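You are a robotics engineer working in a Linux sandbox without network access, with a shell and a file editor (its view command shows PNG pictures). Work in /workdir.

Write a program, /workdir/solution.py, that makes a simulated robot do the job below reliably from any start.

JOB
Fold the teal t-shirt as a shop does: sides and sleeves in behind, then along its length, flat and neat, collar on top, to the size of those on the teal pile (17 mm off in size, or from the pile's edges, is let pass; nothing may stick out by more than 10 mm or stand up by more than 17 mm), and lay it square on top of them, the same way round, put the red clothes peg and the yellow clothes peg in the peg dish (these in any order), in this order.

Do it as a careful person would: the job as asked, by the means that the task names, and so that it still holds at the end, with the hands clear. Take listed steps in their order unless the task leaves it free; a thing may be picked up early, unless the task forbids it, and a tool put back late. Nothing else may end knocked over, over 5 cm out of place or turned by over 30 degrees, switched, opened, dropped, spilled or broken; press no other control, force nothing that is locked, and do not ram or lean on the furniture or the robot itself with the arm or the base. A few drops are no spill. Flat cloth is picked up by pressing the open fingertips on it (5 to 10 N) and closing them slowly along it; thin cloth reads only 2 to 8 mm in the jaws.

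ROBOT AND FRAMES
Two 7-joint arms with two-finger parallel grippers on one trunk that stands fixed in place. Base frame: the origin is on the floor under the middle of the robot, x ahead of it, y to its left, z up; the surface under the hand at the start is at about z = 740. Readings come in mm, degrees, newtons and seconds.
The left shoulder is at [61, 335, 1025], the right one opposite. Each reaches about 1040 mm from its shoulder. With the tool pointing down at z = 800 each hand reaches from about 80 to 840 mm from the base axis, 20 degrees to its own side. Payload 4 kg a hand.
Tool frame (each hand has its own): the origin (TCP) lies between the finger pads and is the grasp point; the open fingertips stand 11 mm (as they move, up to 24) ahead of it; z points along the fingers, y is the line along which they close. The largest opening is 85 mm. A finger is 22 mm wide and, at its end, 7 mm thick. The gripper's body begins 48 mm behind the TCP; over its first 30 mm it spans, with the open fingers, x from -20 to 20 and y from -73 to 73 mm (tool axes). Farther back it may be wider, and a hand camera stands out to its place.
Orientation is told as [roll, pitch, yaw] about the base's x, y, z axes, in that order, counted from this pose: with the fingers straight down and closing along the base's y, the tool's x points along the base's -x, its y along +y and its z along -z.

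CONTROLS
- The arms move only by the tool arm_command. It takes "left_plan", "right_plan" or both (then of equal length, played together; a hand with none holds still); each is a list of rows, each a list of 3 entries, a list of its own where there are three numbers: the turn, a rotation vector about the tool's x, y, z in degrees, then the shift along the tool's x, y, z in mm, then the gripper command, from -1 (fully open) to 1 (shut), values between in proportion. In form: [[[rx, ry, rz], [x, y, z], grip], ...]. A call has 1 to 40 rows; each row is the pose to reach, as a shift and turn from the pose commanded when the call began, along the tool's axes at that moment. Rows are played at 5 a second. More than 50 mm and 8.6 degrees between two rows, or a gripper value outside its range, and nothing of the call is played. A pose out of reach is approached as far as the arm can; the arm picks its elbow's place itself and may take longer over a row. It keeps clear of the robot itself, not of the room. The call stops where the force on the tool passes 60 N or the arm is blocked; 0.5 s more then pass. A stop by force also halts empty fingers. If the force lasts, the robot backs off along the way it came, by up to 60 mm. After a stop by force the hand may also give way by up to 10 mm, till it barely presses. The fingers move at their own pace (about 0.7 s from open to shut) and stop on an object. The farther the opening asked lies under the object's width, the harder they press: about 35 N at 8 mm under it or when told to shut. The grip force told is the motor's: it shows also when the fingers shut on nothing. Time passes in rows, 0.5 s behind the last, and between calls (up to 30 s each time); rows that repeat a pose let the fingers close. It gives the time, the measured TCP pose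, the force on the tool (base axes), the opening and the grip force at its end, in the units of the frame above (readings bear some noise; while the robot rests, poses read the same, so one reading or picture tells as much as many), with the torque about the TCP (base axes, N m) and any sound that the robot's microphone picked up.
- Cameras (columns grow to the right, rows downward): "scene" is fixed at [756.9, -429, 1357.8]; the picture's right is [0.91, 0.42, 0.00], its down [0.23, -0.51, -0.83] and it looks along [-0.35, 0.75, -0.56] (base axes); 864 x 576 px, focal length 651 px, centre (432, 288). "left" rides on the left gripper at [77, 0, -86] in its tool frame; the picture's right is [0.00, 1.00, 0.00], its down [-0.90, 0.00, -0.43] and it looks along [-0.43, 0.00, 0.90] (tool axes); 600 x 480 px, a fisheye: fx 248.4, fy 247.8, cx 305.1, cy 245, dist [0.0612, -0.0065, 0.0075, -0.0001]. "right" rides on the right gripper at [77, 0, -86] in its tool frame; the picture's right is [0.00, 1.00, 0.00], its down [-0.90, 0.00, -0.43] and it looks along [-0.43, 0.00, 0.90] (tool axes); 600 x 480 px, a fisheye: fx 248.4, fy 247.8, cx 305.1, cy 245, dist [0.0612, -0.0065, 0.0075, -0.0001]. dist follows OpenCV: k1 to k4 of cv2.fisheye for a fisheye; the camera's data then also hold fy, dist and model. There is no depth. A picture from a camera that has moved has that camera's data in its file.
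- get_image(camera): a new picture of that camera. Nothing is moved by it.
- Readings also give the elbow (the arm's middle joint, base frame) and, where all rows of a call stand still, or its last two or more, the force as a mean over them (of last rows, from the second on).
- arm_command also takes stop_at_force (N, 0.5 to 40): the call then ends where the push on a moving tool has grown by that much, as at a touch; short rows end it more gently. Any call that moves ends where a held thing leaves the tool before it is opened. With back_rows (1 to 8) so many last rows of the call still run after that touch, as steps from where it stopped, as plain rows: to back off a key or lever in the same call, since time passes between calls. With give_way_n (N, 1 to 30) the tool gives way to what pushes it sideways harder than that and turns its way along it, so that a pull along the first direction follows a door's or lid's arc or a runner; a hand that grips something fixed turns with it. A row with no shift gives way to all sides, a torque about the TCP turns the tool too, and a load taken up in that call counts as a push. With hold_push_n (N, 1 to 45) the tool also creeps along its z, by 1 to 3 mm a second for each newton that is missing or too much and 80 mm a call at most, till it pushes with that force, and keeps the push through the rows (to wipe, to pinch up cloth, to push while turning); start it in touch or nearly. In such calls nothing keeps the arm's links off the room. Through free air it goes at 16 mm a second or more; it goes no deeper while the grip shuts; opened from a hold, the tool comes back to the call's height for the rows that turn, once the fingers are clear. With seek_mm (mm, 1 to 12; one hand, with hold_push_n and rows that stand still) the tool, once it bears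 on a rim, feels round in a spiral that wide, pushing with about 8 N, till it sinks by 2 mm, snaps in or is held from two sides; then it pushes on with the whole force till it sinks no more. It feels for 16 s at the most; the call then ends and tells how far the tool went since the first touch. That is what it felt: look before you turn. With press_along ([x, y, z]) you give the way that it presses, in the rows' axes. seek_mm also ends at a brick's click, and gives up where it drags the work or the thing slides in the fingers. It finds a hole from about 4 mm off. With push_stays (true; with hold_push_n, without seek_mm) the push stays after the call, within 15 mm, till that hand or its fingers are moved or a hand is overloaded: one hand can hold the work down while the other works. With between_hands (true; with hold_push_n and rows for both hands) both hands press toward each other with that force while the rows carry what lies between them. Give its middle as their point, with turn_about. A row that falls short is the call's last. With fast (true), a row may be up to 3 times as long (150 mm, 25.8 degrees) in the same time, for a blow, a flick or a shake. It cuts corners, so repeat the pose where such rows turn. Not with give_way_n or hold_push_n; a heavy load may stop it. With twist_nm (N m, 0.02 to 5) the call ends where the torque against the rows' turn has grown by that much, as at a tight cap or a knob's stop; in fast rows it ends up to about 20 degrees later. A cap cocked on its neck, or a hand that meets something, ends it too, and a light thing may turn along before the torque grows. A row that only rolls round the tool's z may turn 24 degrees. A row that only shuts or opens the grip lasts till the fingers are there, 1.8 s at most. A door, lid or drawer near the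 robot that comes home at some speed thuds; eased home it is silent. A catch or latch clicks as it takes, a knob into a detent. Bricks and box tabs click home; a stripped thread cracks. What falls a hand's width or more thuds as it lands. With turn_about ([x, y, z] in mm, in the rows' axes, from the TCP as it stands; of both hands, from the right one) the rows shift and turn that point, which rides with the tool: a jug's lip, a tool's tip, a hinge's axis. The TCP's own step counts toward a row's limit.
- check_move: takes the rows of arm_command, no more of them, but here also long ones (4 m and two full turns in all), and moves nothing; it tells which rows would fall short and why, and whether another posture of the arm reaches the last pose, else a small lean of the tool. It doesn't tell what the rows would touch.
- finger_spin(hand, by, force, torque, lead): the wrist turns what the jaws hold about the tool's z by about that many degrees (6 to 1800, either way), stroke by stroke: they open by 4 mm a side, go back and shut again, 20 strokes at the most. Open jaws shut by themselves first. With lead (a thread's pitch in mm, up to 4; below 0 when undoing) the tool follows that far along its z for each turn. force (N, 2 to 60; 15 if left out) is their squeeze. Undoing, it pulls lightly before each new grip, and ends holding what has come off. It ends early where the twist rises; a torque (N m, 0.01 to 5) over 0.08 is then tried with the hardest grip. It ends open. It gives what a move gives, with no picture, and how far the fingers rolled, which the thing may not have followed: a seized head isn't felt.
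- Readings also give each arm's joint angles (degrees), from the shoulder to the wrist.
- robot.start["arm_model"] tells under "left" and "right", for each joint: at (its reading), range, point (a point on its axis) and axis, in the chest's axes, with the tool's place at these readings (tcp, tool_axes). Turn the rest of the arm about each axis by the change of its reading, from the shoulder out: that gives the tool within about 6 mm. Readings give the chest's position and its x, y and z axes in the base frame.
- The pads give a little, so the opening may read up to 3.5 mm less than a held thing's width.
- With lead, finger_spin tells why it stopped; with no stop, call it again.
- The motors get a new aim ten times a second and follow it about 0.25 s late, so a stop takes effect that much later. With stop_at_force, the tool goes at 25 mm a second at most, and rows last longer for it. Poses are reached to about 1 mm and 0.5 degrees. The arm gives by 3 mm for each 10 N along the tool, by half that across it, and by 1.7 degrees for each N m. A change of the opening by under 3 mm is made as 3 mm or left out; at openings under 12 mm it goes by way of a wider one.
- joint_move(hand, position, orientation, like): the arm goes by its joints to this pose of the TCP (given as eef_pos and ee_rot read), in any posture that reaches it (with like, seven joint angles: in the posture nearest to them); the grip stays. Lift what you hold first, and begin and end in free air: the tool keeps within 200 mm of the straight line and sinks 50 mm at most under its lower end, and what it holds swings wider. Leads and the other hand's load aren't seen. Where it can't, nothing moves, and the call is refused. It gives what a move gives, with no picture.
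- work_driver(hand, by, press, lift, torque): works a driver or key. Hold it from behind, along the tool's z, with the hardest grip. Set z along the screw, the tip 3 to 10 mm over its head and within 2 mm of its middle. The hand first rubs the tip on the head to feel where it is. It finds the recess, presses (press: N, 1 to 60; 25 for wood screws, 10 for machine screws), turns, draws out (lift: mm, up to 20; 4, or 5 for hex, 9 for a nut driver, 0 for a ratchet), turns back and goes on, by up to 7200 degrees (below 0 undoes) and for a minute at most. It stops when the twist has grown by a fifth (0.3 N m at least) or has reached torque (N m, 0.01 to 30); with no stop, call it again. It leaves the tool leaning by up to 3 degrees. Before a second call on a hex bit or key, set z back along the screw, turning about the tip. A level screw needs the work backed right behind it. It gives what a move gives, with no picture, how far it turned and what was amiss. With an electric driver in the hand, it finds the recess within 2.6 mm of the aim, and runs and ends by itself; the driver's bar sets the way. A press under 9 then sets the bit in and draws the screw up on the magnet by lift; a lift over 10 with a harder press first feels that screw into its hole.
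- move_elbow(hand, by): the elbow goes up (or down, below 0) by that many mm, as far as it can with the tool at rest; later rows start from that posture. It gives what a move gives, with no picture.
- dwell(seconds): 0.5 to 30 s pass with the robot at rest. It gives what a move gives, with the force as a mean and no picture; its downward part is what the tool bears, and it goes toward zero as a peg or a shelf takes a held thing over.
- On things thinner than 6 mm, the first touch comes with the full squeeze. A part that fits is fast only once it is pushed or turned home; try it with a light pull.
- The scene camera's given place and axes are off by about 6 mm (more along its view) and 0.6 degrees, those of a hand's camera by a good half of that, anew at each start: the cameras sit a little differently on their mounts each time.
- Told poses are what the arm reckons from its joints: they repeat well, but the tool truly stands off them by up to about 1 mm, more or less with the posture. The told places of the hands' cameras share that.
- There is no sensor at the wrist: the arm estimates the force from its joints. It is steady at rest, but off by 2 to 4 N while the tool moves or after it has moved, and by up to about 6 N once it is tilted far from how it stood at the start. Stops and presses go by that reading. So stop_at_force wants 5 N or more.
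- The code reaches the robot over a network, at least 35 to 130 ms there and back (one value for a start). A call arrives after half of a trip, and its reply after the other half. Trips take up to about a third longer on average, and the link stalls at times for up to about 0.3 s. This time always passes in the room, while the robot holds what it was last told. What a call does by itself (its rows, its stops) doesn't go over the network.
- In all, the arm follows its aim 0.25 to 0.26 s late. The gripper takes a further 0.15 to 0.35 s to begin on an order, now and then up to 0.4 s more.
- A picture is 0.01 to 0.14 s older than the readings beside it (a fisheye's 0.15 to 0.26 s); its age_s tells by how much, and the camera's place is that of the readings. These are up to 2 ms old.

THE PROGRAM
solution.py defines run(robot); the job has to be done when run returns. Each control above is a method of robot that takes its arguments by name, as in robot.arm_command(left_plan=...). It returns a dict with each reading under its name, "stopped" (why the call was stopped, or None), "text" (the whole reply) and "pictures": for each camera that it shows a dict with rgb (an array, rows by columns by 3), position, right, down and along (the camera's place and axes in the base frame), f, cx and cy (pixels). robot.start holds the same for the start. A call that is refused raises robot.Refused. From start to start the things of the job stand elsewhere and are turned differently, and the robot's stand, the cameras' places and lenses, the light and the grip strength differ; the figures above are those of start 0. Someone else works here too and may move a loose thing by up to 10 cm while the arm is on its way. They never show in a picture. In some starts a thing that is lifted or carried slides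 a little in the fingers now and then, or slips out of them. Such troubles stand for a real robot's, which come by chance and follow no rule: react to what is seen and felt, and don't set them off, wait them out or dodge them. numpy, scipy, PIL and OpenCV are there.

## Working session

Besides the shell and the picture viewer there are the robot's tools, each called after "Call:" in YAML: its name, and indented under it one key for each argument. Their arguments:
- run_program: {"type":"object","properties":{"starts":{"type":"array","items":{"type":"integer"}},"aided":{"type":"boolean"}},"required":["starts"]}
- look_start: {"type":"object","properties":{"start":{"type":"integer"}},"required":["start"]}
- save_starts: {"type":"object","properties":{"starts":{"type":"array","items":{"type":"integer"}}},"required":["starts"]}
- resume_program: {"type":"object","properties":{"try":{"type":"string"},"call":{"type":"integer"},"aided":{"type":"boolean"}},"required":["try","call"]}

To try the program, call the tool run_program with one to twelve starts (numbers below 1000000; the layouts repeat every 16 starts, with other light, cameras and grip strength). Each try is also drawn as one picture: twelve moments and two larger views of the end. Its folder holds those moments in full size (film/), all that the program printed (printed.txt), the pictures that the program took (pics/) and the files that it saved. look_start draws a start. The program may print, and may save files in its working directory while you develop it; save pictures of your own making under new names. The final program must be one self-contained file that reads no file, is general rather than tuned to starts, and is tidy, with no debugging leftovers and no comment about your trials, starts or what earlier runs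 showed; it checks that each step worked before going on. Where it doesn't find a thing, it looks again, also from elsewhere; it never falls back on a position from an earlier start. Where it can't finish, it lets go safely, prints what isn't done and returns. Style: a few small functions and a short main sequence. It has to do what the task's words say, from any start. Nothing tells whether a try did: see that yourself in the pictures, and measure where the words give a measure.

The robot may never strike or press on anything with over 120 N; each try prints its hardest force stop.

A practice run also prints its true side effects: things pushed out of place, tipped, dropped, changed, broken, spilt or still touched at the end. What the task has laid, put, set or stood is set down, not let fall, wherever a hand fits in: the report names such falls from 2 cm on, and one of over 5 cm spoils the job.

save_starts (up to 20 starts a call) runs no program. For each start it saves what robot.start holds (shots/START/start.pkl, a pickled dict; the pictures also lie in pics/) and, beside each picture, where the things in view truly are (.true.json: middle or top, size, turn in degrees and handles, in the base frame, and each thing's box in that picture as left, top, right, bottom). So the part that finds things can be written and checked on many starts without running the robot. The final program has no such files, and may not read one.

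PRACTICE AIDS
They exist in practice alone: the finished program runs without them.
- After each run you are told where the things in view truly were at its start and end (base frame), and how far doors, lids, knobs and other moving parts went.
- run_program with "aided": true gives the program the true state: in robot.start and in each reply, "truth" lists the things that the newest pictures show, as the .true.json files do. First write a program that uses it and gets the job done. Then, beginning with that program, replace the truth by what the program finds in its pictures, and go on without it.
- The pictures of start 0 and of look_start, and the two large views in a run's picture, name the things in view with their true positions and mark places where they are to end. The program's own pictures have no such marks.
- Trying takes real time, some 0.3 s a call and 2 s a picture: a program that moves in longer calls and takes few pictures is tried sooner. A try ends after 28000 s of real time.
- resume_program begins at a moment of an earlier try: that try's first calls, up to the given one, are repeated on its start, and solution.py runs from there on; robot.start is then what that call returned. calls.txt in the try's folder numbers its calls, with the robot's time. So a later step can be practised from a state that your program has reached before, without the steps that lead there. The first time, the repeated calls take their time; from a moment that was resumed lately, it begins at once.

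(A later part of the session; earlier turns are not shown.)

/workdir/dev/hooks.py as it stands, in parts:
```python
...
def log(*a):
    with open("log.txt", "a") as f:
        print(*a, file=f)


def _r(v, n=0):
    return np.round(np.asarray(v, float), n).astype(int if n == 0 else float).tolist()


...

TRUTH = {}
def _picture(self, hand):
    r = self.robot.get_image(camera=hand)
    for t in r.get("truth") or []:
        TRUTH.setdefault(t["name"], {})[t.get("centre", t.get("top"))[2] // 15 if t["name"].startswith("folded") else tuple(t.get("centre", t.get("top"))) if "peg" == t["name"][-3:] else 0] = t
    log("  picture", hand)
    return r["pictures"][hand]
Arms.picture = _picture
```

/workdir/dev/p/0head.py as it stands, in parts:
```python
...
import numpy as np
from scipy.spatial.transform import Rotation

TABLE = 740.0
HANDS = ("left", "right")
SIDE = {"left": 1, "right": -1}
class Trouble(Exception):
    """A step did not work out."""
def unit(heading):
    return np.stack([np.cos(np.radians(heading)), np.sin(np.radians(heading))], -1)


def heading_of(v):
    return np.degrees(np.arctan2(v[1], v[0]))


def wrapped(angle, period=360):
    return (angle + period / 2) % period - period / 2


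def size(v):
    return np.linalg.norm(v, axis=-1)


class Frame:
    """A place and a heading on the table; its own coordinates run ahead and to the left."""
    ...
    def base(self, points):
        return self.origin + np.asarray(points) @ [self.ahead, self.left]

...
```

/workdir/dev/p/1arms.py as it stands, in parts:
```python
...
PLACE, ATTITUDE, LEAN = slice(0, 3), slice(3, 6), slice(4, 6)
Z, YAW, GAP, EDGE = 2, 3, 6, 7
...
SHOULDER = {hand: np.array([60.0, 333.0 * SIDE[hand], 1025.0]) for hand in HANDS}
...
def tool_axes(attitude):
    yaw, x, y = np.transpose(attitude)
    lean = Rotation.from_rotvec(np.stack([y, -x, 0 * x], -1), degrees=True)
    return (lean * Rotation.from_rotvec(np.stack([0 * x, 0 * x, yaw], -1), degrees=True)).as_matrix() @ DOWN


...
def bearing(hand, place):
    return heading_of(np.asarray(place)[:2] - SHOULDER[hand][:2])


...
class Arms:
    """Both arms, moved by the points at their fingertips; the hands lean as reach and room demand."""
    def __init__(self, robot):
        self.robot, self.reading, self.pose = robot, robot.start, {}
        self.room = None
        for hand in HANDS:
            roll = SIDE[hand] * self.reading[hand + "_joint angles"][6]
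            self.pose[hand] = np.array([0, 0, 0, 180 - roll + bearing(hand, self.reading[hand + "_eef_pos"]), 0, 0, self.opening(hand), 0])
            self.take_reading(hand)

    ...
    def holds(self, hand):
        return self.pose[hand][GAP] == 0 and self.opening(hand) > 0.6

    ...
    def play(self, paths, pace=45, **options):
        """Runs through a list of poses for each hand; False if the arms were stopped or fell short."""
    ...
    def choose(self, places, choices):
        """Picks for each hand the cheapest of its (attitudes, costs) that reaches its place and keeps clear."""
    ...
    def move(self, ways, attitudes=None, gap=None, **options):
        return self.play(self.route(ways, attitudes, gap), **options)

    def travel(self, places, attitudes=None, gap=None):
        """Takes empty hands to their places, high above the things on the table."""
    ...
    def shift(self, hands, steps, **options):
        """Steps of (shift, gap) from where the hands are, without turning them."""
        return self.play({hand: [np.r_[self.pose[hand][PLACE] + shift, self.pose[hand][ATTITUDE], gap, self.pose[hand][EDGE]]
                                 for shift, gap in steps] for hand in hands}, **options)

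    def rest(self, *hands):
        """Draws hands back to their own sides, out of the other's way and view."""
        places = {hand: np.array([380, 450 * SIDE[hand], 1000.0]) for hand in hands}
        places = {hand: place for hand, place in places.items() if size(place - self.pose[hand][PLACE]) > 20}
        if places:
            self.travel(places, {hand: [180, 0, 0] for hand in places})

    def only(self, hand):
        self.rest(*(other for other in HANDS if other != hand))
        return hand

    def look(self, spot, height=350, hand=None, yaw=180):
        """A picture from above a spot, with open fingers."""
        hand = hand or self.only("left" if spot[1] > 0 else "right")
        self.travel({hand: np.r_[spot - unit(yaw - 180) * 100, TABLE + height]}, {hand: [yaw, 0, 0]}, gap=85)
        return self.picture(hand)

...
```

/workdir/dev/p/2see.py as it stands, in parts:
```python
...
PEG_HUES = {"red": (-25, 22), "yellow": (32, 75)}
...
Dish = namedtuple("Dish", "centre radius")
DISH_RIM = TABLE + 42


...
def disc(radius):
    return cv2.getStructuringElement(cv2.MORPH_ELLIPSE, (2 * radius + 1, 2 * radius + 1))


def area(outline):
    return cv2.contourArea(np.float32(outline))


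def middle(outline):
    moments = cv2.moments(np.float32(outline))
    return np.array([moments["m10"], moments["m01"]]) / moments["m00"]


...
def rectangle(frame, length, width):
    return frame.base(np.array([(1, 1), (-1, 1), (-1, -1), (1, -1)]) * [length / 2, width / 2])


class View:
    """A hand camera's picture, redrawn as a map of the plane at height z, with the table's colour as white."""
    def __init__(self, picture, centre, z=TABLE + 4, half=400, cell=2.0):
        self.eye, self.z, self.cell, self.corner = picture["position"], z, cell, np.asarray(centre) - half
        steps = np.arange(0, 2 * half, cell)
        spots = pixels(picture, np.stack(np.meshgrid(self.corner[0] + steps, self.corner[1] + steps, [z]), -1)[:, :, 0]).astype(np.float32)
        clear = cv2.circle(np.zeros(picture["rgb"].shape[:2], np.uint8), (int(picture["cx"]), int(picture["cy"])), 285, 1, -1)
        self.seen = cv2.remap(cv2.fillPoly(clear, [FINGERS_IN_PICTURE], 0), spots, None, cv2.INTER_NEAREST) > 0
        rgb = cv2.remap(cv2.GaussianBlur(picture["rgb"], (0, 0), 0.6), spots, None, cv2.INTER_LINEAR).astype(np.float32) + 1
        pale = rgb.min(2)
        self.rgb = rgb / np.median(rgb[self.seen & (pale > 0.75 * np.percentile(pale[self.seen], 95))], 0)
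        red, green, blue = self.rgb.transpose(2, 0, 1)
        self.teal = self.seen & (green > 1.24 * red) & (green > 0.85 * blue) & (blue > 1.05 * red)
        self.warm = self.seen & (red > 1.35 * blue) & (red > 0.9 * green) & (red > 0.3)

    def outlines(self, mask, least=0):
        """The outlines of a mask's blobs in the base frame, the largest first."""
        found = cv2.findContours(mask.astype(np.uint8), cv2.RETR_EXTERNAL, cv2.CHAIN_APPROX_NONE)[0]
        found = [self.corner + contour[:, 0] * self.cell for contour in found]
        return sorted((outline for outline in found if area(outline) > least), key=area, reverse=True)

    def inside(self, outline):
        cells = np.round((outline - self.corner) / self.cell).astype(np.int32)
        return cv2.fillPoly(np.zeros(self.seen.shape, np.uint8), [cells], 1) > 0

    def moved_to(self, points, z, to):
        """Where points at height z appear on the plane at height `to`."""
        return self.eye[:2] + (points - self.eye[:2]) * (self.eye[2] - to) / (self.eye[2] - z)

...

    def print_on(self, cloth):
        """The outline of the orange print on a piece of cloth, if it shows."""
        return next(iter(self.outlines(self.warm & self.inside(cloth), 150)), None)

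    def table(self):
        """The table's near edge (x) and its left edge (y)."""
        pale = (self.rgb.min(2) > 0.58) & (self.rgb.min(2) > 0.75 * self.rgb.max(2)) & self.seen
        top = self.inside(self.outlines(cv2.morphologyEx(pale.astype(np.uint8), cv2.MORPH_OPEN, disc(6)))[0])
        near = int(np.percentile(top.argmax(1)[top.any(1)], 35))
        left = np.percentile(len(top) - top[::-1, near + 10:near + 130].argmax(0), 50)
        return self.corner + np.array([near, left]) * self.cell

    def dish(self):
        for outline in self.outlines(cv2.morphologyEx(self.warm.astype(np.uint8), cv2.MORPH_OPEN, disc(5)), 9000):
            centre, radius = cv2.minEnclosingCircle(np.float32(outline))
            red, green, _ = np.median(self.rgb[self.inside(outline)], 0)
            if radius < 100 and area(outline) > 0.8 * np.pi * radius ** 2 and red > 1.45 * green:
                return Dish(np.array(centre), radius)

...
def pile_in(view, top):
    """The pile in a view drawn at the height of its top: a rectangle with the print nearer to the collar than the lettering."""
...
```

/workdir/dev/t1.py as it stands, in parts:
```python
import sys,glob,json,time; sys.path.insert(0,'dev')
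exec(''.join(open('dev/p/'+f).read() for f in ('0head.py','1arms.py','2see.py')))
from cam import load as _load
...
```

View /workdir/pics/m.png

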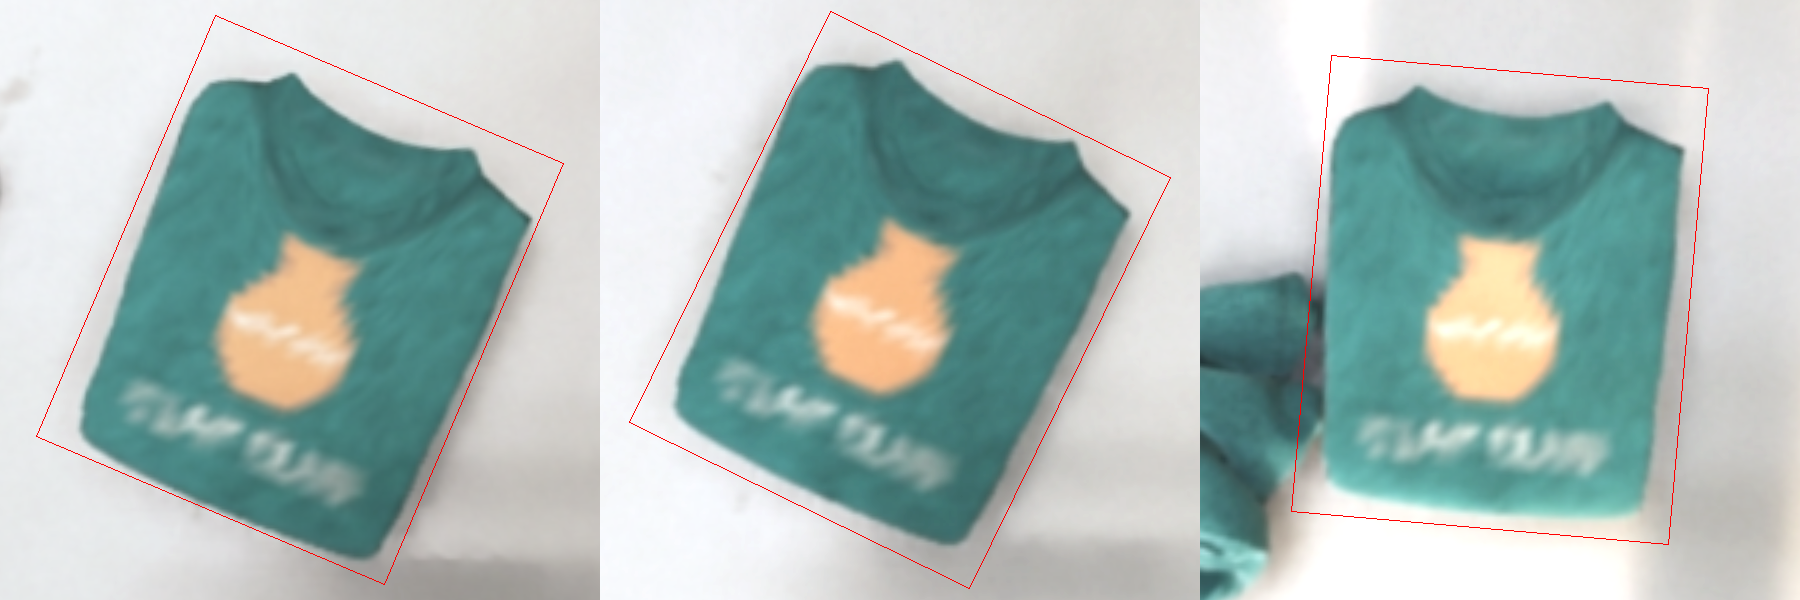

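```bash
cd /workdir/dev/p && python - <<'E'
s=open('2see.py').read()
old=s[s.index("    def print_on(self, cloth):"):s.index("    def table(self):")]
new='''    def print_on(self, cloth):
        """The outline of the orange print on a piece of cloth, if it shows."""
        pale = (self.inside(cloth) & ~self.teal & (self.rgb[..., 0] > 0.45)).astype(np.uint8)
        for outline in self.outlines(cv2.morphologyEx(pale, cv2.MORPH_OPEN, disc(int(6 / self.cell))), 300):
            red, _, blue = np.median(self.rgb[self.inside(outline)], 0)
            if red > 1.2 * blue:
                return outline

'''
s=s.replace(old,new)
s=s.replace('''        self.warm = self.seen & (red > 1.35 * blue) & (red > 0.9 * green) & (red > 0.3)
''','''        self.orange = self.seen & (red > 1.4 * blue) & (red > 1.2 * green) & (red > 0.2)
''').replace("self.warm.astype","self.orange.astype")
s=s.replace('''            red, green, _ = np.median(self.rgb[self.inside(outline)], 0)
            if radius < 100 and area(outline) > 0.8 * np.pi * radius ** 2 and red > 1.45 * green:''','''            if radius < 100 and area(outline) > 0.8 * np.pi * radius ** 2:''')
s+='''

def inward(outline, reach=45):
    """For each point of an outline: the way into the cloth, and how far the point juts out."""
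    steps = int(reach / size(np.diff(outline, axis=0)).mean())
    before, after = np.roll(outline, steps, 0), np.roll(outline, -steps, 0)
    normal = (after - before)[:, ::-1] * [-1, 1] * np.sign(cv2.contourArea(np.float32(outline), oriented=True))
    normal /= size(normal)[:, None] + 1e-9
    return normal, (((before + after) / 2 - outline) * normal).sum(1)


def tip_of(outline, score):
    """A spot to pinch, just inside the jutting point of the outline that scores best."""
    normal, jut = inward(outline)
    best = np.argmax(score + jut)
    return outline[best] + normal[best] * 17


def find_hem(outline):
    """The hem, a straight edge with square corners: a frame in its middle that looks outward, and its width."""
    corners = cv2.approxPolyDP(cv2.convexHull(np.float32(outline)), 4, True)[:, 0].astype(float)
    best, least = None, 10
    for right in corners:
        for left in corners:
            width = size(left - right)
            if HEM - 35 < width < HEM + 18:
                frame = Frame((left + right) / 2, heading_of(left - right) - 90)
                sides = [(-a, side * width / 2) for a in range(10, 120, 10) for side in (1, -1)]
                model = frame.base(sides + [(0, b) for b in np.linspace(-width / 2, width / 2, 20)])
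                miss = size(model[:, None] - outline).min(1).mean() + 0.1 * abs(width - HEM)
                if miss < least and frame.own(middle(outline))[0] < -60:
                    best, least = (frame, width), miss
    return best


def edges_between(own, near, far):
    """The right and the left limit of an outline (in its own frame) between two stations."""
    across = own[(own[:, 0] >= near) & (own[:, 0] <= far), 1]
    return np.array([across.min(), across.max()]) if len(across) else np.zeros(2)
'''
s=s.replace('DISH_RIM = TABLE + 42\n','DISH_RIM, DISH_FLOOR = TABLE + 42, TABLE + 7\n# The shirt when flat: the hem\'s width, its length, and half its outline from the hem to the neck.\nHEM, LENGTH = 317.0, 430.0\nHALF_SHIRT = np.array([(0, HEM / 2), (-255, HEM / 2), (-265, 195), (-345, 225), (-400, 125), (-LENGTH, 50)])\n')
open('2see.py','w').write(s)

s=open('1arms.py').read()
s=s[:s.index("    def look(self")]+'''    def look(self, hand, spot, height=350, yaw=180):
        """A picture from above a spot."""
        self.travel({hand: np.r_[spot - unit(yaw - 180) * 100, TABLE + height]}, {hand: [yaw, 0, 0]}, None if self.holds(hand) else 85)
        return self.picture(hand)

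    def picture(self, hand):
        picture = dict(self.robot.get_image(camera=hand)["pictures"][hand])
        picture["position"] = picture["position"] + tool_axes(self.pose[hand][ATTITUDE])[:, :2] @ self.camera_offset[hand]
        return picture
'''
s=s.replace("        self.room = None\n","        self.room, self.camera_offset = None, {hand: np.zeros(2) for hand in HANDS}\n")
open('1arms.py','w').write(s)
s=open('0head.py').read()
s=s.replace("from scipy.spatial","from scipy.optimize import least_squares\nfrom scipy.spatial")
open('0head.py','w').write(s)
E
cat > 3room.py <<'E'


# ---------------------------------------------------------------- the table and what stands on it

class Room:
    """The table's edges, the pile, the dish, and the best place between them for the flat shirt."""

    def __init__(self, near, left, pile, dish):
        self.near, self.left, self.pile, self.dish = near, left, pile, dish
        self.front = max(near + 30, 320)
        shirt = np.linspace(HALF_SHIRT[:-1], HALF_SHIRT[1:], 8).reshape(-1, 2)
        shirt = np.r_[shirt, shirt * [1, -1]]
        frames = [Frame([self.front, y] + unit(turn) * LENGTH, turn)
                  for y in np.arange(pile.frame.origin[1], dish.centre[1], 5) for turn in (-10, -5, 0, 5, 10)]
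        self.hem = max(frames, key=lambda f: min(self.margins(f.base(shirt)).min(), 55) - 0.04 * abs(f.origin[1]) - 0.7 * abs(f.heading))
        self.centre = self.hem.base([-LENGTH / 2, 0])
        ys = self.centre[1] + np.arange(-225, 226, 5)
        ys = ys[self.margins(np.stack(np.meshgrid(self.front + np.arange(60, 470, 10), ys), -1)).min((0, 2)) > 0]
        # The free lane across the table runs from its end before the robot to its end toward `side`.
        self.side = 1 if self.centre[1] > 0 else -1
        self.lane = np.array([ys.min() + 45, ys.max() - 35] if self.side > 0 else [ys.max() - 45, ys.min() + 35])

    def margins(self, points):
        """How far points lie beside the pile and beside the dish."""
        beyond = np.abs(self.pile.frame.own(points)) - [self.pile.length / 2 + 8, self.pile.width / 2 + 8]
        return np.array([size(np.maximum(beyond, 0)) + np.minimum(beyond.max(-1), 0), size(points - self.dish.centre) - self.dish.radius])

    def distance(self, points):
        beside, z = np.maximum(self.margins(points[..., :2]), 0), points[..., 2]
        above = np.maximum([z - self.pile.top, z - DISH_RIM], 0)
        return np.minimum(np.hypot(beside, above).min(0), z - TABLE)


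def search(arms, hand, find, z, what, first=None):
    """Looks from one place after another until `find` sees something in the view."""
    arms.only(hand)
    spots = [(560, 220), (480, 420), (720, 220), (560, -50), (420, 100), (700, 420)]
    for spot in ([] if first is None else [first]) + [np.array([x, y * SIDE[hand] - 150 * (hand == "right")], float) for x, y in spots]:
        found = find(View(arms.look(hand, spot, 390), spot, z, 450))
        if found:
            return found
    raise Trouble(f"{what} could not be found")


def find_pile(arms, top, near):
    pile = search(arms, "right", lambda view: pile_in(view, top), top, "the pile", near)
    for _ in range(3):
        spot = pile.frame.origin
        pile = pile_in(View(arms.look("right", spot, 340), spot, top - 8, 200, 1.0), top) or pile
        if size(pile.frame.origin - spot) < 25:
            break
    return pile


def measure_pile(arms):
    """Sights the pile's print from three sides, which gives its height and how the right camera sits on its hand."""
    rough = search(arms, "right", lambda view: pile_in(view, TABLE + 60), TABLE + 60, "the pile")
    spot, sights = rough.frame.origin, []
    for turn, aside in ((80, (0, -70)), (0, (-30, 110)), (-80, (0, -70))):
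        view = View(arms.look("right", spot + aside, 340, 180 + bearing("right", spot) + turn), spot, rough.top, 150, 1.0)
        mark = view.print_on(rectangle(rough.frame, rough.length, rough.width))
        if mark is not None:
            sights.append((view, middle(mark), tool_axes(arms.pose["right"][ATTITUDE])[:2, :2]))

    def misfit(guess):
        misses = [view.moved_to(seen, view.z, guess[2]) + axes @ guess[3:] - guess[:2] for view, seen, axes in sights]
        return np.r_[np.ravel(misses), 0.02 * (guess[:3] - [*spot, rough.top]), 0.1 * guess[3:]]

    fit = least_squares(misfit, [*spot, rough.top, 0, 0]).x
    arms.camera_offset["right"] = fit[3:]
    return find_pile(arms, fit[2], spot)


def find_dish(arms, near=None):
    if near is not None:
        dish = View(arms.look(arms.only("left"), near, 220), near, DISH_RIM, 200, 1.0).dish()
        if dish:
            return dish
    return search(arms, "left", View.dish, DISH_RIM, "the dish", near)


def survey(arms):
    arms.rest(*HANDS)
    pile = measure_pile(arms)
    near, left = search(arms, "left", View.table, TABLE, "the table")
    arms.room = Room(near, left, pile, find_dish(arms))
    return arms.room
E
sed -i 's/        return self.corner + np.array(\[near, left\]) \* self.cell/        return tuple(self.corner + np.array([near, left]) * self.cell)/' 2see.py
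cat > 4cloth.py <<'E'


# ---------------------------------------------------------------- handling cloth

def pinch(arms, spots, facing=None, leans=None, firm=0.15, gap=32, floor=TABLE - 1.5):
    """Presses the fingertips on the cloth and shuts them; they close across the heading that the hand faces."""
    choices = {}
    for hand, spot in spots.items():
        turn, lean = (values.ravel() for values in np.meshgrid(np.arange(-130, 131, 5.0), np.arange(-15, 61, 3.0)))
        heading = bearing(hand, spot) + turn
        lean = unit(heading) * lean[:, None]
        cost = size(lean - (leans or {}).get(hand, 0)) ** 2 + 0.02 * turn ** 2
        choices[hand] = (np.c_[180 + heading, lean], cost + (firm * (heading - facing[hand]) ** 2 if facing else 0))
    attitudes = arms.choose({hand: np.r_[spot, floor + 12] for hand, spot in spots.items()}, choices)
    arms.travel({hand: np.r_[spot, floor + 110] for hand, spot in spots.items()}, attitudes, gap)
    for deeper in (0, 2.5):
        paths = {}
        for hand, spot in spots.items():
            edge = -11 * np.clip(attitudes[hand][1:] @ unit(attitudes[hand][0] - 180) / 15, -1, 1)
            paths[hand] = [np.r_[spot, floor - deeper + above, attitudes[hand], opening, edge]
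                           for above, opening in ((30, gap), (10, gap), (2, gap), (0, gap), (0, gap / 2), (0, 0))]
        arms.play(paths)
        spots = {hand: spot for hand, spot in spots.items() if not arms.holds(hand)}
        if not spots:
            return
        arms.shift(spots, [((0, 0, 4), gap)])
    raise Trouble("the fingers missed the cloth")


def carry(arms, ways, attitudes=None, **options):
    if not arms.move(ways, attitudes, **options) or not all(map(arms.holds, ways)):
        raise Trouble("the cloth was lost or an arm was stopped")


def release(arms, hands, away, gap=26):
    arms.shift(hands, [((0, 0, 0), gap), (np.r_[away * 12, 10], gap), (np.r_[away * 12, 55], gap)])


def put_down(arms, room):
    """Lowers whatever the hands still hold onto the free part of the table, and lets go."""
    holding = [hand for hand in HANDS if arms.holds(hand)]
    for hand in HANDS:
        if hand not in holding:
            arms.shift([hand], [((0, 0, 0), 60), ((0, 0, 50), 60)])
    if len(holding) == 1:
        hand = arms.only(holding[0])
        high = max(arms.pose[hand][Z], TABLE + 150)
        arms.move({hand: [np.r_[arms.pose[hand][:2], high], np.r_[room.centre, high], np.r_[room.centre + [100, 0], TABLE + 40]]})
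    elif holding:
        arms.move({hand: [np.r_[arms.pose[hand][:2], TABLE + 30 + 60 * (room.margins(arms.pose[hand][:2]).min() < 30)]] for hand in holding})
    if holding:
        release(arms, holding, np.zeros(2), 50)


class Hold:
    """One hand, or both with the cloth stretched between them, taken along by their middle."""

    def __init__(self, arms, span=None):
        self.arms, self.hands = arms, [hand for hand in HANDS if arms.holds(hand)]
        left, right = arms.pose[self.hands[0]][:2], arms.pose[self.hands[-1]][:2]
        self.centre, self.span = (left + right) / 2, span or size(left - right)
        self.heading = wrapped(heading_of(left - right) - 90) if len(self.hands) == 2 else 0

    def through(self, stations, heading=None, attitudes=None, **options):
        """Carries the cloth through (middle, z) stations, turning evenly to a heading."""
        heading = self.heading if heading is None else heading
        headings = np.linspace(self.heading, heading, len(stations) + 1)[1:]
        ways = {hand: [np.r_[centre + unit(h + 90) * SIDE[hand] * self.span / 2, z] for (centre, z), h in zip(stations, headings)]
                for hand in self.hands}
        if attitudes is None:
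            middles = {hand: 180 + bearing(hand, ways[hand][-1]) for hand in self.hands}
            attitudes = {hand: [m + np.clip(self.arms.pose[hand][YAW] + heading - self.heading - m, -70, 70), 0, 0] for hand, m in middles.items()}
        carry(self.arms, ways, attitudes, **options)
        self.centre, self.heading = stations[-1][0], heading

    def hoist(self, over, high, attitudes=None):
        """Peels the cloth off the table, so that it ends hanging above `over`."""
        self.through([(self.centre + (over - self.centre) * along, TABLE + (high - TABLE) * up)
                      for along, up in ((0.05, 0.15), (0.3, 0.4), (0.7, 0.7), (1, 1))], attitudes=attitudes)

    def bring(self, spot, high, heading=None, attitudes=None):
        self.through([(place, high) for place in np.linspace(self.centre, spot, 6)[1:]], heading, attitudes)

    def draw_out(self, touch, way, length, run=None, floor=TABLE, end=8, attitudes=None):
        """Touches the hanging cloth down and lays it flat along `way`; what the run has no room for sinks at its start."""
        run = run or length
        stations = [(touch - way * 20, floor + length + 30)] * 3 + [(touch, floor + length - 5), (touch + way * 12, floor + run - 12)]
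        stations += [(touch + way * run * t, floor + run * (1 - t) + end * t + 20 * np.sin(np.pi * t)) for t in (0.25, 0.5, 0.7, 0.88, 1)]
        self.through(stations, attitudes=attitudes, pace=38)


def fold_over(arms, goals, attitudes=None, rise=0.42, end=8):
    """Carries pinched cloth in an arc to its goal, and lets go there."""
    ways, turns = {}, np.linspace(0, np.pi, 9)[1:, None]
    for hand, goal in goals.items():
        start = arms.pose[hand][:2]
        ways[hand] = np.c_[start + (goal - start) * (1 - np.cos(turns)) / 2, TABLE + end * turns / np.pi + rise * size(goal - start) * np.sin(turns)]
    carry(arms, ways, attitudes or {hand: arms.pose[hand][ATTITUDE] for hand in goals})
    release(arms, goals, (goal - start) / size(goal - start))


def see_shirt(arms, room, spot=None, z=TABLE + 4):
    """A view that shows the whole shirt, and the shirt's outline in it."""
    spot, found = room.centre if spot is None else spot, None
    for height in (360, 420, 450):
        view = View(arms.look(arms.only("right"), spot, height), spot, z, 440)
        cloths = [cloth for cloth in view.cloth(room.pile) if middle(cloth)[0] > room.near - 60]
        if cloths:
            found = view, cloths[0]
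            unseen = view.inside(cloths[0]) & (cv2.dilate(np.uint8(~view.seen), disc(3)) > 0)
            if not unseen.any() and size(middle(cloths[0]) - spot) < 170:
                break
            spot = (cloths[0].min(0) + cloths[0].max(0)) / 2
    return found or search(arms, "right", lambda view: next(((view, cloth) for cloth in view.cloth(room.pile)), None), z, "the t-shirt")
E
cat > 5spread.py <<'E'


# ---------------------------------------------------------------- spreading the shirt

def crossing(left, right):
    """How far hands at these two spots are turned from standing side by side before the robot."""
    return wrapped(heading_of(left - right) - 90 - heading_of((left + right) / 2 - [60, 0]))


def grippable(room, outline):
    """A penalty for the points of an outline where the fingers have no room."""
    return -5 * np.maximum(35 - room.margins(outline).min(0), 0) - 5 * np.maximum(room.near + 5 - outline[:, 0], 0)


def take_both_ends(arms, room, cloth):
    """Hangs the shirt from one tip and draws it out in a strip; the other hand takes the strip's free end."""
    far, near = HANDS[::room.side]
    pinch(arms, {arms.only(far): tip_of(cloth, size(cloth - middle(cloth)) + grippable(room, cloth))}, gap=40)
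    touch = np.array([room.front + 30, room.lane[0] + room.side * 90])
    hold = Hold(arms)
    hold.hoist(middle(cloth), TABLE + 600)
    hold.bring(touch - [20, 0], TABLE + 600)
    hold.draw_out(touch, unit(0), 500, 450, end=45)
    spot = touch + [130, 130 * SIDE[near]]
    strips = View(arms.look(near, spot, 330), touch + [130, 0]).cloth(room.pile)
    if not strips:
        raise Trouble("the strip of cloth could not be seen")
    pinch(arms, {near: tip_of(strips[0], size(strips[0] - hold.centre) + grippable(room, strips[0]))}, gap=40)


def take_new_tip(arms, room, cloth, held):
    """Takes the tip that hung lowest, and of the two spots just held the one that is farther from it."""
    low = tip_of(cloth, room.side * (held[0][1] - cloth[:, 1]) + grippable(room, cloth))
    end = max(held, key=lambda spot: size(spot - low))
    end = tip_of(cloth, size(cloth - low) - 2 * np.maximum(size(cloth - end) - 60, 0) + grippable(room, cloth))
    left, right = (low, end) if abs(crossing(low, end)) < 90 else (end, low)
    pinch(arms, {"left": left, "right": right}, gap=40)


def lay_across(arms, room, over):
    """Lays the shirt, hanging from two tips, sideways along the lane; gives the two spots where it was let go."""
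    hold, way = Hold(arms), np.array([0.0, room.side])
    touch = np.array([room.front + 20 + hold.span / 2, room.lane[0]])
    hold.hoist(hold.centre if over is None else over, TABLE + 440)
    hold.bring(touch - way * 20, TABLE + 440, -90 * room.side)
    hold.draw_out(touch, way, 345, min(345, abs(room.lane[1] - room.lane[0])), end=20)
    held = [arms.pose[hand][:2].copy() for hand in HANDS]
    release(arms, HANDS, way, 40)
    return held


def lay_by_hem(arms, room, hem, width, front_up):
    """Lays the shirt down by its hem, front down if the hands can take it so, else sideways; True if its front stays up."""
    corners = [hem.base([-15, side * (width / 2 - 16)]) for side in (1, -1)]
    left, right = corners[::-1] if front_up else corners
    straight = abs(crossing(left, right)) < 112
    if not straight:
        left, right = right, left
    heading = room.hem.heading if straight else -90 * room.side
    turn = heading - wrapped(heading_of(left - right) - 90)
    pinch(arms, {"left": left, "right": right}, {"left": bearing("left", left) - turn / 2, "right": bearing("right", right) - turn / 2}, gap=30)
    hold = Hold(arms, min(width + 12, HEM + 6) - 32)
    hold.hoist(hem.base([-200, 0]), TABLE + 530)
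    if straight:
        touch, way, run = room.hem.base([-LENGTH, 0]), room.hem.ahead, LENGTH - 15
    else:
        touch, way, run = np.array([room.front + 260, room.lane[1]]), unit(heading), abs(room.lane[1] - room.lane[0])
    hold.bring(touch - way * 20, TABLE + 530, heading)
    hold.draw_out(touch, way, LENGTH - 15, min(run, LENGTH - 15))
    release(arms, HANDS, way, 30)
    return not straight and front_up == (abs(wrapped(hem.heading)) < 90)


def flat_shirt(room, cloth, hem, width):
    """The frame of a shirt that lies flat at its place: the middle of its hem, looking away from its neck."""
    own = hem.own(cloth)
    length = -own[:, 0].min()
    body = np.array([edges_between(own, a - 10, a + 10) for a in (-40, -130, -220)])
    neck, chest = edges_between(own, -length, 14 - length), edges_between(own, -350, -270)
    if (size(hem.origin - room.hem.origin) < 70 and abs(wrapped(hem.heading - room.hem.heading)) < 15 and abs(length - LENGTH) < 18
            and np.diff(body).min() > HEM - 22 and 70 < np.diff(neck)[0] < 190 and abs(neck.mean()) < 25 and min(chest * [-1, 1]) > HEM / 2 + 5):
        slope, offset = np.polyfit([-40, -130, -220, -length, -length], [*body.mean(1), neck.mean(), neck.mean()], 1)
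        return Frame(hem.base([0, offset]), hem.heading + np.degrees(slope))


def spread_shirt(arms, room):
    """Works on the shirt until it lies flat, front down, with its hem at the far side; gives its frame and outline."""
    held, front_up, tries = None, False, 0
    for _ in range(20):
        view, cloth = see_shirt(arms, room)
        hem = find_hem(cloth)
        try:
            if hem and tries < 5:
                front_up = front_up or view.print_on(cloth) is not None
                shirt = flat_shirt(room, cloth, *hem)
                if shirt and not front_up:
                    return shirt, cloth
                held, tries = None, tries + 1
                front_up = lay_by_hem(arms, room, *hem, front_up)
            elif held and tries < 2:
                take_new_tip(arms, room, cloth, held)
                held, tries = lay_across(arms, room, middle(cloth)), tries + 1
            else:
                take_both_ends(arms, room, cloth)
                held, front_up, tries = lay_across(arms, room, None), False, 0
        except Trouble:
            put_down(arms, room)
            held, front_up = None, False
    raise Trouble("the t-shirt would not lie flat")
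E
cat > 7pegs.py <<'E'


# ---------------------------------------------------------------- the pegs

def find_peg(arms, room, colour, near=None):
    def on_table(view):
        return next((peg for peg in view.pegs(colour) if peg.origin[0] > room.near and peg.origin[1] < room.left), None)

    return search(arms, "left", on_table, TABLE + 10, f"the {colour} peg", near)


def yaw_along(heading, spot):
    """The left hand's yaw that sets its fingers either side of something that points this way."""
    facing = bearing("left", spot)
    return 180 + facing + wrapped(heading - facing, 180)


def pick_peg(arms, room, colour):
    peg = None
    for _ in range(6):
        peg = peg or find_peg(arms, room, colour)
        spot, yaw = peg.origin, yaw_along(peg.heading, peg.origin)
        arms.travel({"left": np.r_[spot - unit(yaw - 180) * 40, TABLE + 110]}, {"left": [yaw, 0, 0]}, 85)
        peg = next(iter(View(arms.picture("left"), spot, TABLE + 12, 170, 1.0).pegs(colour)), None)
        if peg is None or size(peg.origin - spot) > 25:
            continue
        attitude = {"left": [yaw_along(peg.heading, peg.origin), 0, 0]}
        arms.move({"left": [np.r_[peg.origin, TABLE + 55], np.r_[peg.origin, TABLE + 24]]}, attitude, 46)
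        if arms.shift(["left"], [((0, 0, -21), 46)], stop_at_force=12):
            arms.shift(["left"], [((0, 0, 0), 0)])
            arms.shift(["left"], [((0, 0, 18), 0)])
            if 9 < arms.opening("left") < 30:
                return
        arms.shift(["left"], [((0, 0, 0), 46), ((0, 0, 60), 46)])
        peg = None
    raise Trouble(f"the {colour} peg could not be picked up")


def set_peg_down(arms, spot, floor):
    """Lowers the held peg onto a spot and opens; False if it was lost on the way."""
    attitude = {"left": arms.pose["left"][ATTITUDE]}
    if arms.opening("left") > 6:
        arms.move({"left": [np.r_[spot, max(arms.pose["left"][Z] - 60, floor + 55)], np.r_[spot, floor + 25]]}, attitude)
    held = arms.opening("left") > 6
    if held:
        arms.shift(["left"], [((0, 0, floor + 4 - arms.pose["left"][Z]), 0)], stop_at_force=9)
    gap = arms.opening("left") + 13
    arms.shift(["left"], [((0, 0, 0), gap), ((0, 0, 70), gap)])
    return held


def clear_pegs_away(arms, room):
    """Sets aside the pegs that lie where the shirt is to be spread."""
    limit = room.centre[1] + 295
    for _ in range(6):
        pegs = {colour: find_peg(arms, room, colour) for colour in PEG_HUES}
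        colour = min(pegs, key=lambda colour: pegs[colour].origin[1])
        start = pegs.pop(colour).origin
        if start[1] > limit:
            return
        spots = np.stack(np.meshgrid(room.near + np.arange(70, 400, 10), np.arange(limit + 25, room.left - 55, 10)), -1).reshape(-1, 2)
        if not len(spots):
            return
        free = np.min([room.margins(spots).min(0), size(spots - pegs.popitem()[1].origin) - 35, size(spots - SHOULDER["left"][:2]) - 230], 0)
        spot = spots[np.argmax(np.minimum(free, 75) - 0.05 * size(spots - start))]
        pick_peg(arms, room, colour)
        arms.move({"left": [np.r_[place, TABLE + 60] for place in np.linspace(arms.pose["left"][:2], spot, 3)]}, {"left": [180, 0, 0]})
        set_peg_down(arms, spot, TABLE)


def put_peg_in_dish(arms, room, colour, aside):
    for _ in range(4):
        pick_peg(arms, room, colour)
        room.dish = find_dish(arms, room.dish.centre)
        if set_peg_down(arms, room.dish.centre + [0, aside], DISH_FLOOR + 2):
            return
    raise Trouble(f"the {colour} peg did not get into the dish")
E
cd /workdir; python - <<'E'
s=open('dev/hooks.py').read()
s=s[:s.index("TRUTH = {}")]
s+='''
TRUTH = {}
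class _Spy:
    def __init__(self, robot):
        self._robot = robot
    def __getattr__(self, name):
        return getattr(self._robot, name)
    def get_image(self, camera):
        r = self._robot.get_image(camera=camera)
        for t in r.get("truth") or []:
            if t["name"] == "teal t-shirt":
                TRUTH["shirt"] = {k: _r(t[k]) if k != "lies_open" else t[k] for k in ("own_corners", "neck", "lies_open", "top_z")}
        return r

_SHOTS = []
def _save():
    view, marks, label = _SHOTS[-1]
    im = np.uint8(np.clip(view.rgb * 225, 0, 255))[..., ::-1].copy()
    px = lambda p: np.int32(np.round((np.asarray(p) - view.corner) / view.cell))
    for kind, p, colour in marks:
        if kind == "line":
            cv2.polylines(im, [px(p)], True, colour, 1)
        else:
            cv2.circle(im, tuple(px(p).tolist()), 4, colour, 2)
    im = im.transpose(1, 0, 2)[::-1, ::-1].copy()
    cv2.putText(im, label, (im.shape[1] // 7, im.shape[0] // 6), 0, 0.55, (255, 0, 255), 2)
    cv2.imwrite("dbg_%02d.png" % len(_SHOTS), im)

def _mark(kind, p, colour):
    if _SHOTS:
        _SHOTS[-1][1].append((kind, p, colour)); _save()

def _shot(view, label):
    del view.teal
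    view.teal = None
    if _SHOTS:
        _SHOTS[-1] = None
    _SHOTS.append((view, [], label)); _save()

def _wrap(name, after=None, before=None):
    if name not in globals():
        return
    f = globals()[name]
    def g(*a, **k):
        if before:
            before(*a, **k)
        try:
            r = f(*a, **k)
        except Trouble as e:
            log("## TROUBLE in", name, e)
            raise
        if after:
            after(r, *a, **k)
        return r
    globals()[name] = g

def _step(name):
    _wrap(name, before=lambda arms, *a, **k: log("##", name, "t=%.0f" % arms.reading["clock"], _time.strftime("%H:%M")))

import copy as _copy
_cloth = View.cloth
def _logged_cloth(self, pile=None):
    r = _cloth(self, pile)
    if pile:
        _shot(_copy.copy(self), "%d" % (len(_SHOTS) + 1))
        log("## dbg", len(_SHOTS), TRUTH.get("shirt"))
        if r:
            _mark("line", r[0], (0, 255, 255))
    return r
View.cloth = _logged_cloth
_wrap("pinch", before=lambda arms, spots, *a, **k: [_mark("dot", p, (255, 0, 0) if h == "left" else (0, 0, 255)) for h, p in spots.items()])
_wrap("fold_over", before=lambda arms, goals, *a, **k: [_mark("dot", p, (0, 200, 0)) for h, p in goals.items()])
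_wrap("find_hem", after=lambda r, *a: r and (log("## hem", _r(r[0].origin), _r(r[0].heading), _r(r[1])), _mark("line", r[0].base([(0, r[1] / 2), (0, -r[1] / 2)]), (255, 0, 255))))
def _flat_info(r, room, cloth, hem, width):
    own = hem.own(cloth); length = -own[:, 0].min()
    log("## flat", bool(r), "length", _r(length), "body", _r([edges_between(own, a - 10, a + 10) for a in (-40, -130, -220)]), "neck", _r(edges_between(own, -length, 14 - length)), "chest", _r(edges_between(own, -350, -270)))
_wrap("flat_shirt", after=_flat_info)
_wrap("survey", after=lambda m, arms: log("## room near", _r(m.near), "left", _r(m.left), "pile", _r([*m.pile.frame.origin, m.pile.frame.heading, *m.pile[1:]], 1), "dish", _r([*m.dish.centre, m.dish.radius]), "hem", _r([*m.hem.origin, m.hem.heading]), "lane", _r(m.lane), "cam", _r(arms.camera_offset["right"], 1)))
for _n in ("take_both_ends", "take_new_tip", "lay_across", "lay_by_hem", "put_down", "pick_peg", "spread_shirt", "fold_sides", "fold_length", "lay_on_pile", "slide_pile", "put_peg_in_dish"):
    _step(_n)
_wrap("carry")
'''
open('dev/hooks.py','w').write(s)
E
cat > dev/e16.py <<'E'


def run(robot):
    arms = Arms(_Spy(robot))
    room = survey(arms)
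    clear_pegs_away(arms, room)
    n = [0]
    def limit(*a, **k):
        n[0] += 1
        if n[0] > 5:
            raise SystemExit
    _wrap("find_hem", after=limit)
    try:
        spread_shirt(arms, room)
    except SystemExit:
        pass
    log("## end", arms.reading["clock"], _time.strftime("%H:%M"))
E
cat > dev/build.sh <<'E'
#!/bin/sh
cd /workdir; if [ -n "$1" ]; then cat dev/p/*.py dev/hooks.py dev/$1.py > solution.py; else cat dev/p/*.py > solution.py; fi; python -m py_compile solution.py
E
chmod +x dev/build.sh; dev/build.sh e16; sed -i "s/'0head.py','1arms.py','2see.py'/'0head.py','1arms.py','2see.py','3room.py','4cloth.py','5spread.py'/" dev/t1.py; python dev/t1.py | cut -c1-150
```

```text
0 table [350, 636] dish [-11, 0, 68] pegs [[[-3, 1, 1]], [[-1, -3, 0]]] pile0 [-8, 1, -1, 215, 174] | pile [-4.8, -0.3, -0.7, 212.4, 174.0] pegs [[[-1
1 table [354, 340] dish None pegs [[[2, 1, -1]], [[3, 1, 0]]] pile0 [-10, 15, 1, 207, 186]
2 table [300, 650] dish [3, 0, 70] pegs [[[2, 0, 0]], [[3, 2, -1]]] pile0 [-40, 4, 0, 172, 168] | pile [-2.3, 4.6, -0.4, 208.8, 171.0] pegs [[[1, -1, 
3 table [252, 536] dish [-9, -1, 67] pegs [[[-4, 1, 0]], [[-1, -2, 2]]] pile0 [-6, 4, 1, 216, 179] | pile [-2.5, 2.1, -0.7, 213.1, 175.0] pegs [[[-5, 
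4 table [252, 444] dish [-5, 7, 67] pegs [[[-1, 7, 1]], [[-2, 5, 0]]] pile0 [0, 9, 1, 207, 180] | pile [-2.7, -0.0, 0.2, 207.6, 171.0] pegs [[[0, 5, 0
5 table [200, 652] dish [2, 4, 68] pegs [[[1, 4, 0]], [[0, 8, -2]]] pile0 [5, 4, 0, 211, 176] | pile [2.5, 0.9, 0.8, 210.5, 173.0] pegs [[[4, 3, 1]], 
6 table [200, 438] dish [-6, 1, 68] pegs [[[-3, 1, 1]], [[-1, 1, -1]]] pile0 [-1, 2, 2, 213, 183] | pile [0.1, -2.2, 0.0, 212.1, 175.0] pegs [[[-2, 0,
7 table [204, 632] dish [-1, -3, 68] pegs [[[3, -4, 0]], [[2, -7, 0]]] pile0 [3, 4, 1, 210, 177] | pile [0.3, 2.6, 0.3, 211.8, 175.0] pegs [[[1, -1, 0
8 table [248, 646] dish [-1, 0, 70] pegs [[[0, 0, 0]], [[0, 1, 0]]] pile0 [-5, 1, -7, 220, 173] | pile [-0.9, 2.5, -1.0, 208.4, 172.0] pegs [[[1, 2, 0
9 table [352, 344] dish [-1, 3, 70] pegs [[[1, 1, -2]], [[1, 2, -1], [237, 343, 0]]] pile0 [566, -630, -24, 222, 185]
10 table [298, 546] dish [-4, 5, 68] pegs [[[-2, 7, 0]], [[-3, 7, -1]]] pile0 [616, -496, 4, 214, 180]
11 table [206, 388] dish [4, 4, 68] pegs [[[6, 2, 0]], [[3, 1, 1]]] pile0 [467, -622, 31, 216, 188]
12 table [250, 486] dish [-5, -1, 68] pegs [[[-1, -2, 0]], [[1, -4, 1]]] pile0 [-4, 7, 0, 210, 177] | pile [-1.5, 3.1, -0.9, 211.5, 174.0] pegs [[[-3,
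13 table [254, 494] dish [3, 5, 69] pegs [[[5, 5, -1]], [[2, 4, 0]]] pile0 [-8, 4, 0, 208, 174] | pile [-5.1, -0.7, -0.1, 207.8, 171.0] pegs [[[4, 3, 
14 table [248, 340] dish [-1, 0, 70] pegs [[[1, -2, 0]], [[0, -4, -1]]] pile0 [1, 5, 0, 213, 195]
15 table [298, 490] dish None pegs [[[-2, 1, 1]], [[-3, 2, 0]]] pile0 [-7, 5, 2, 213, 182]
```

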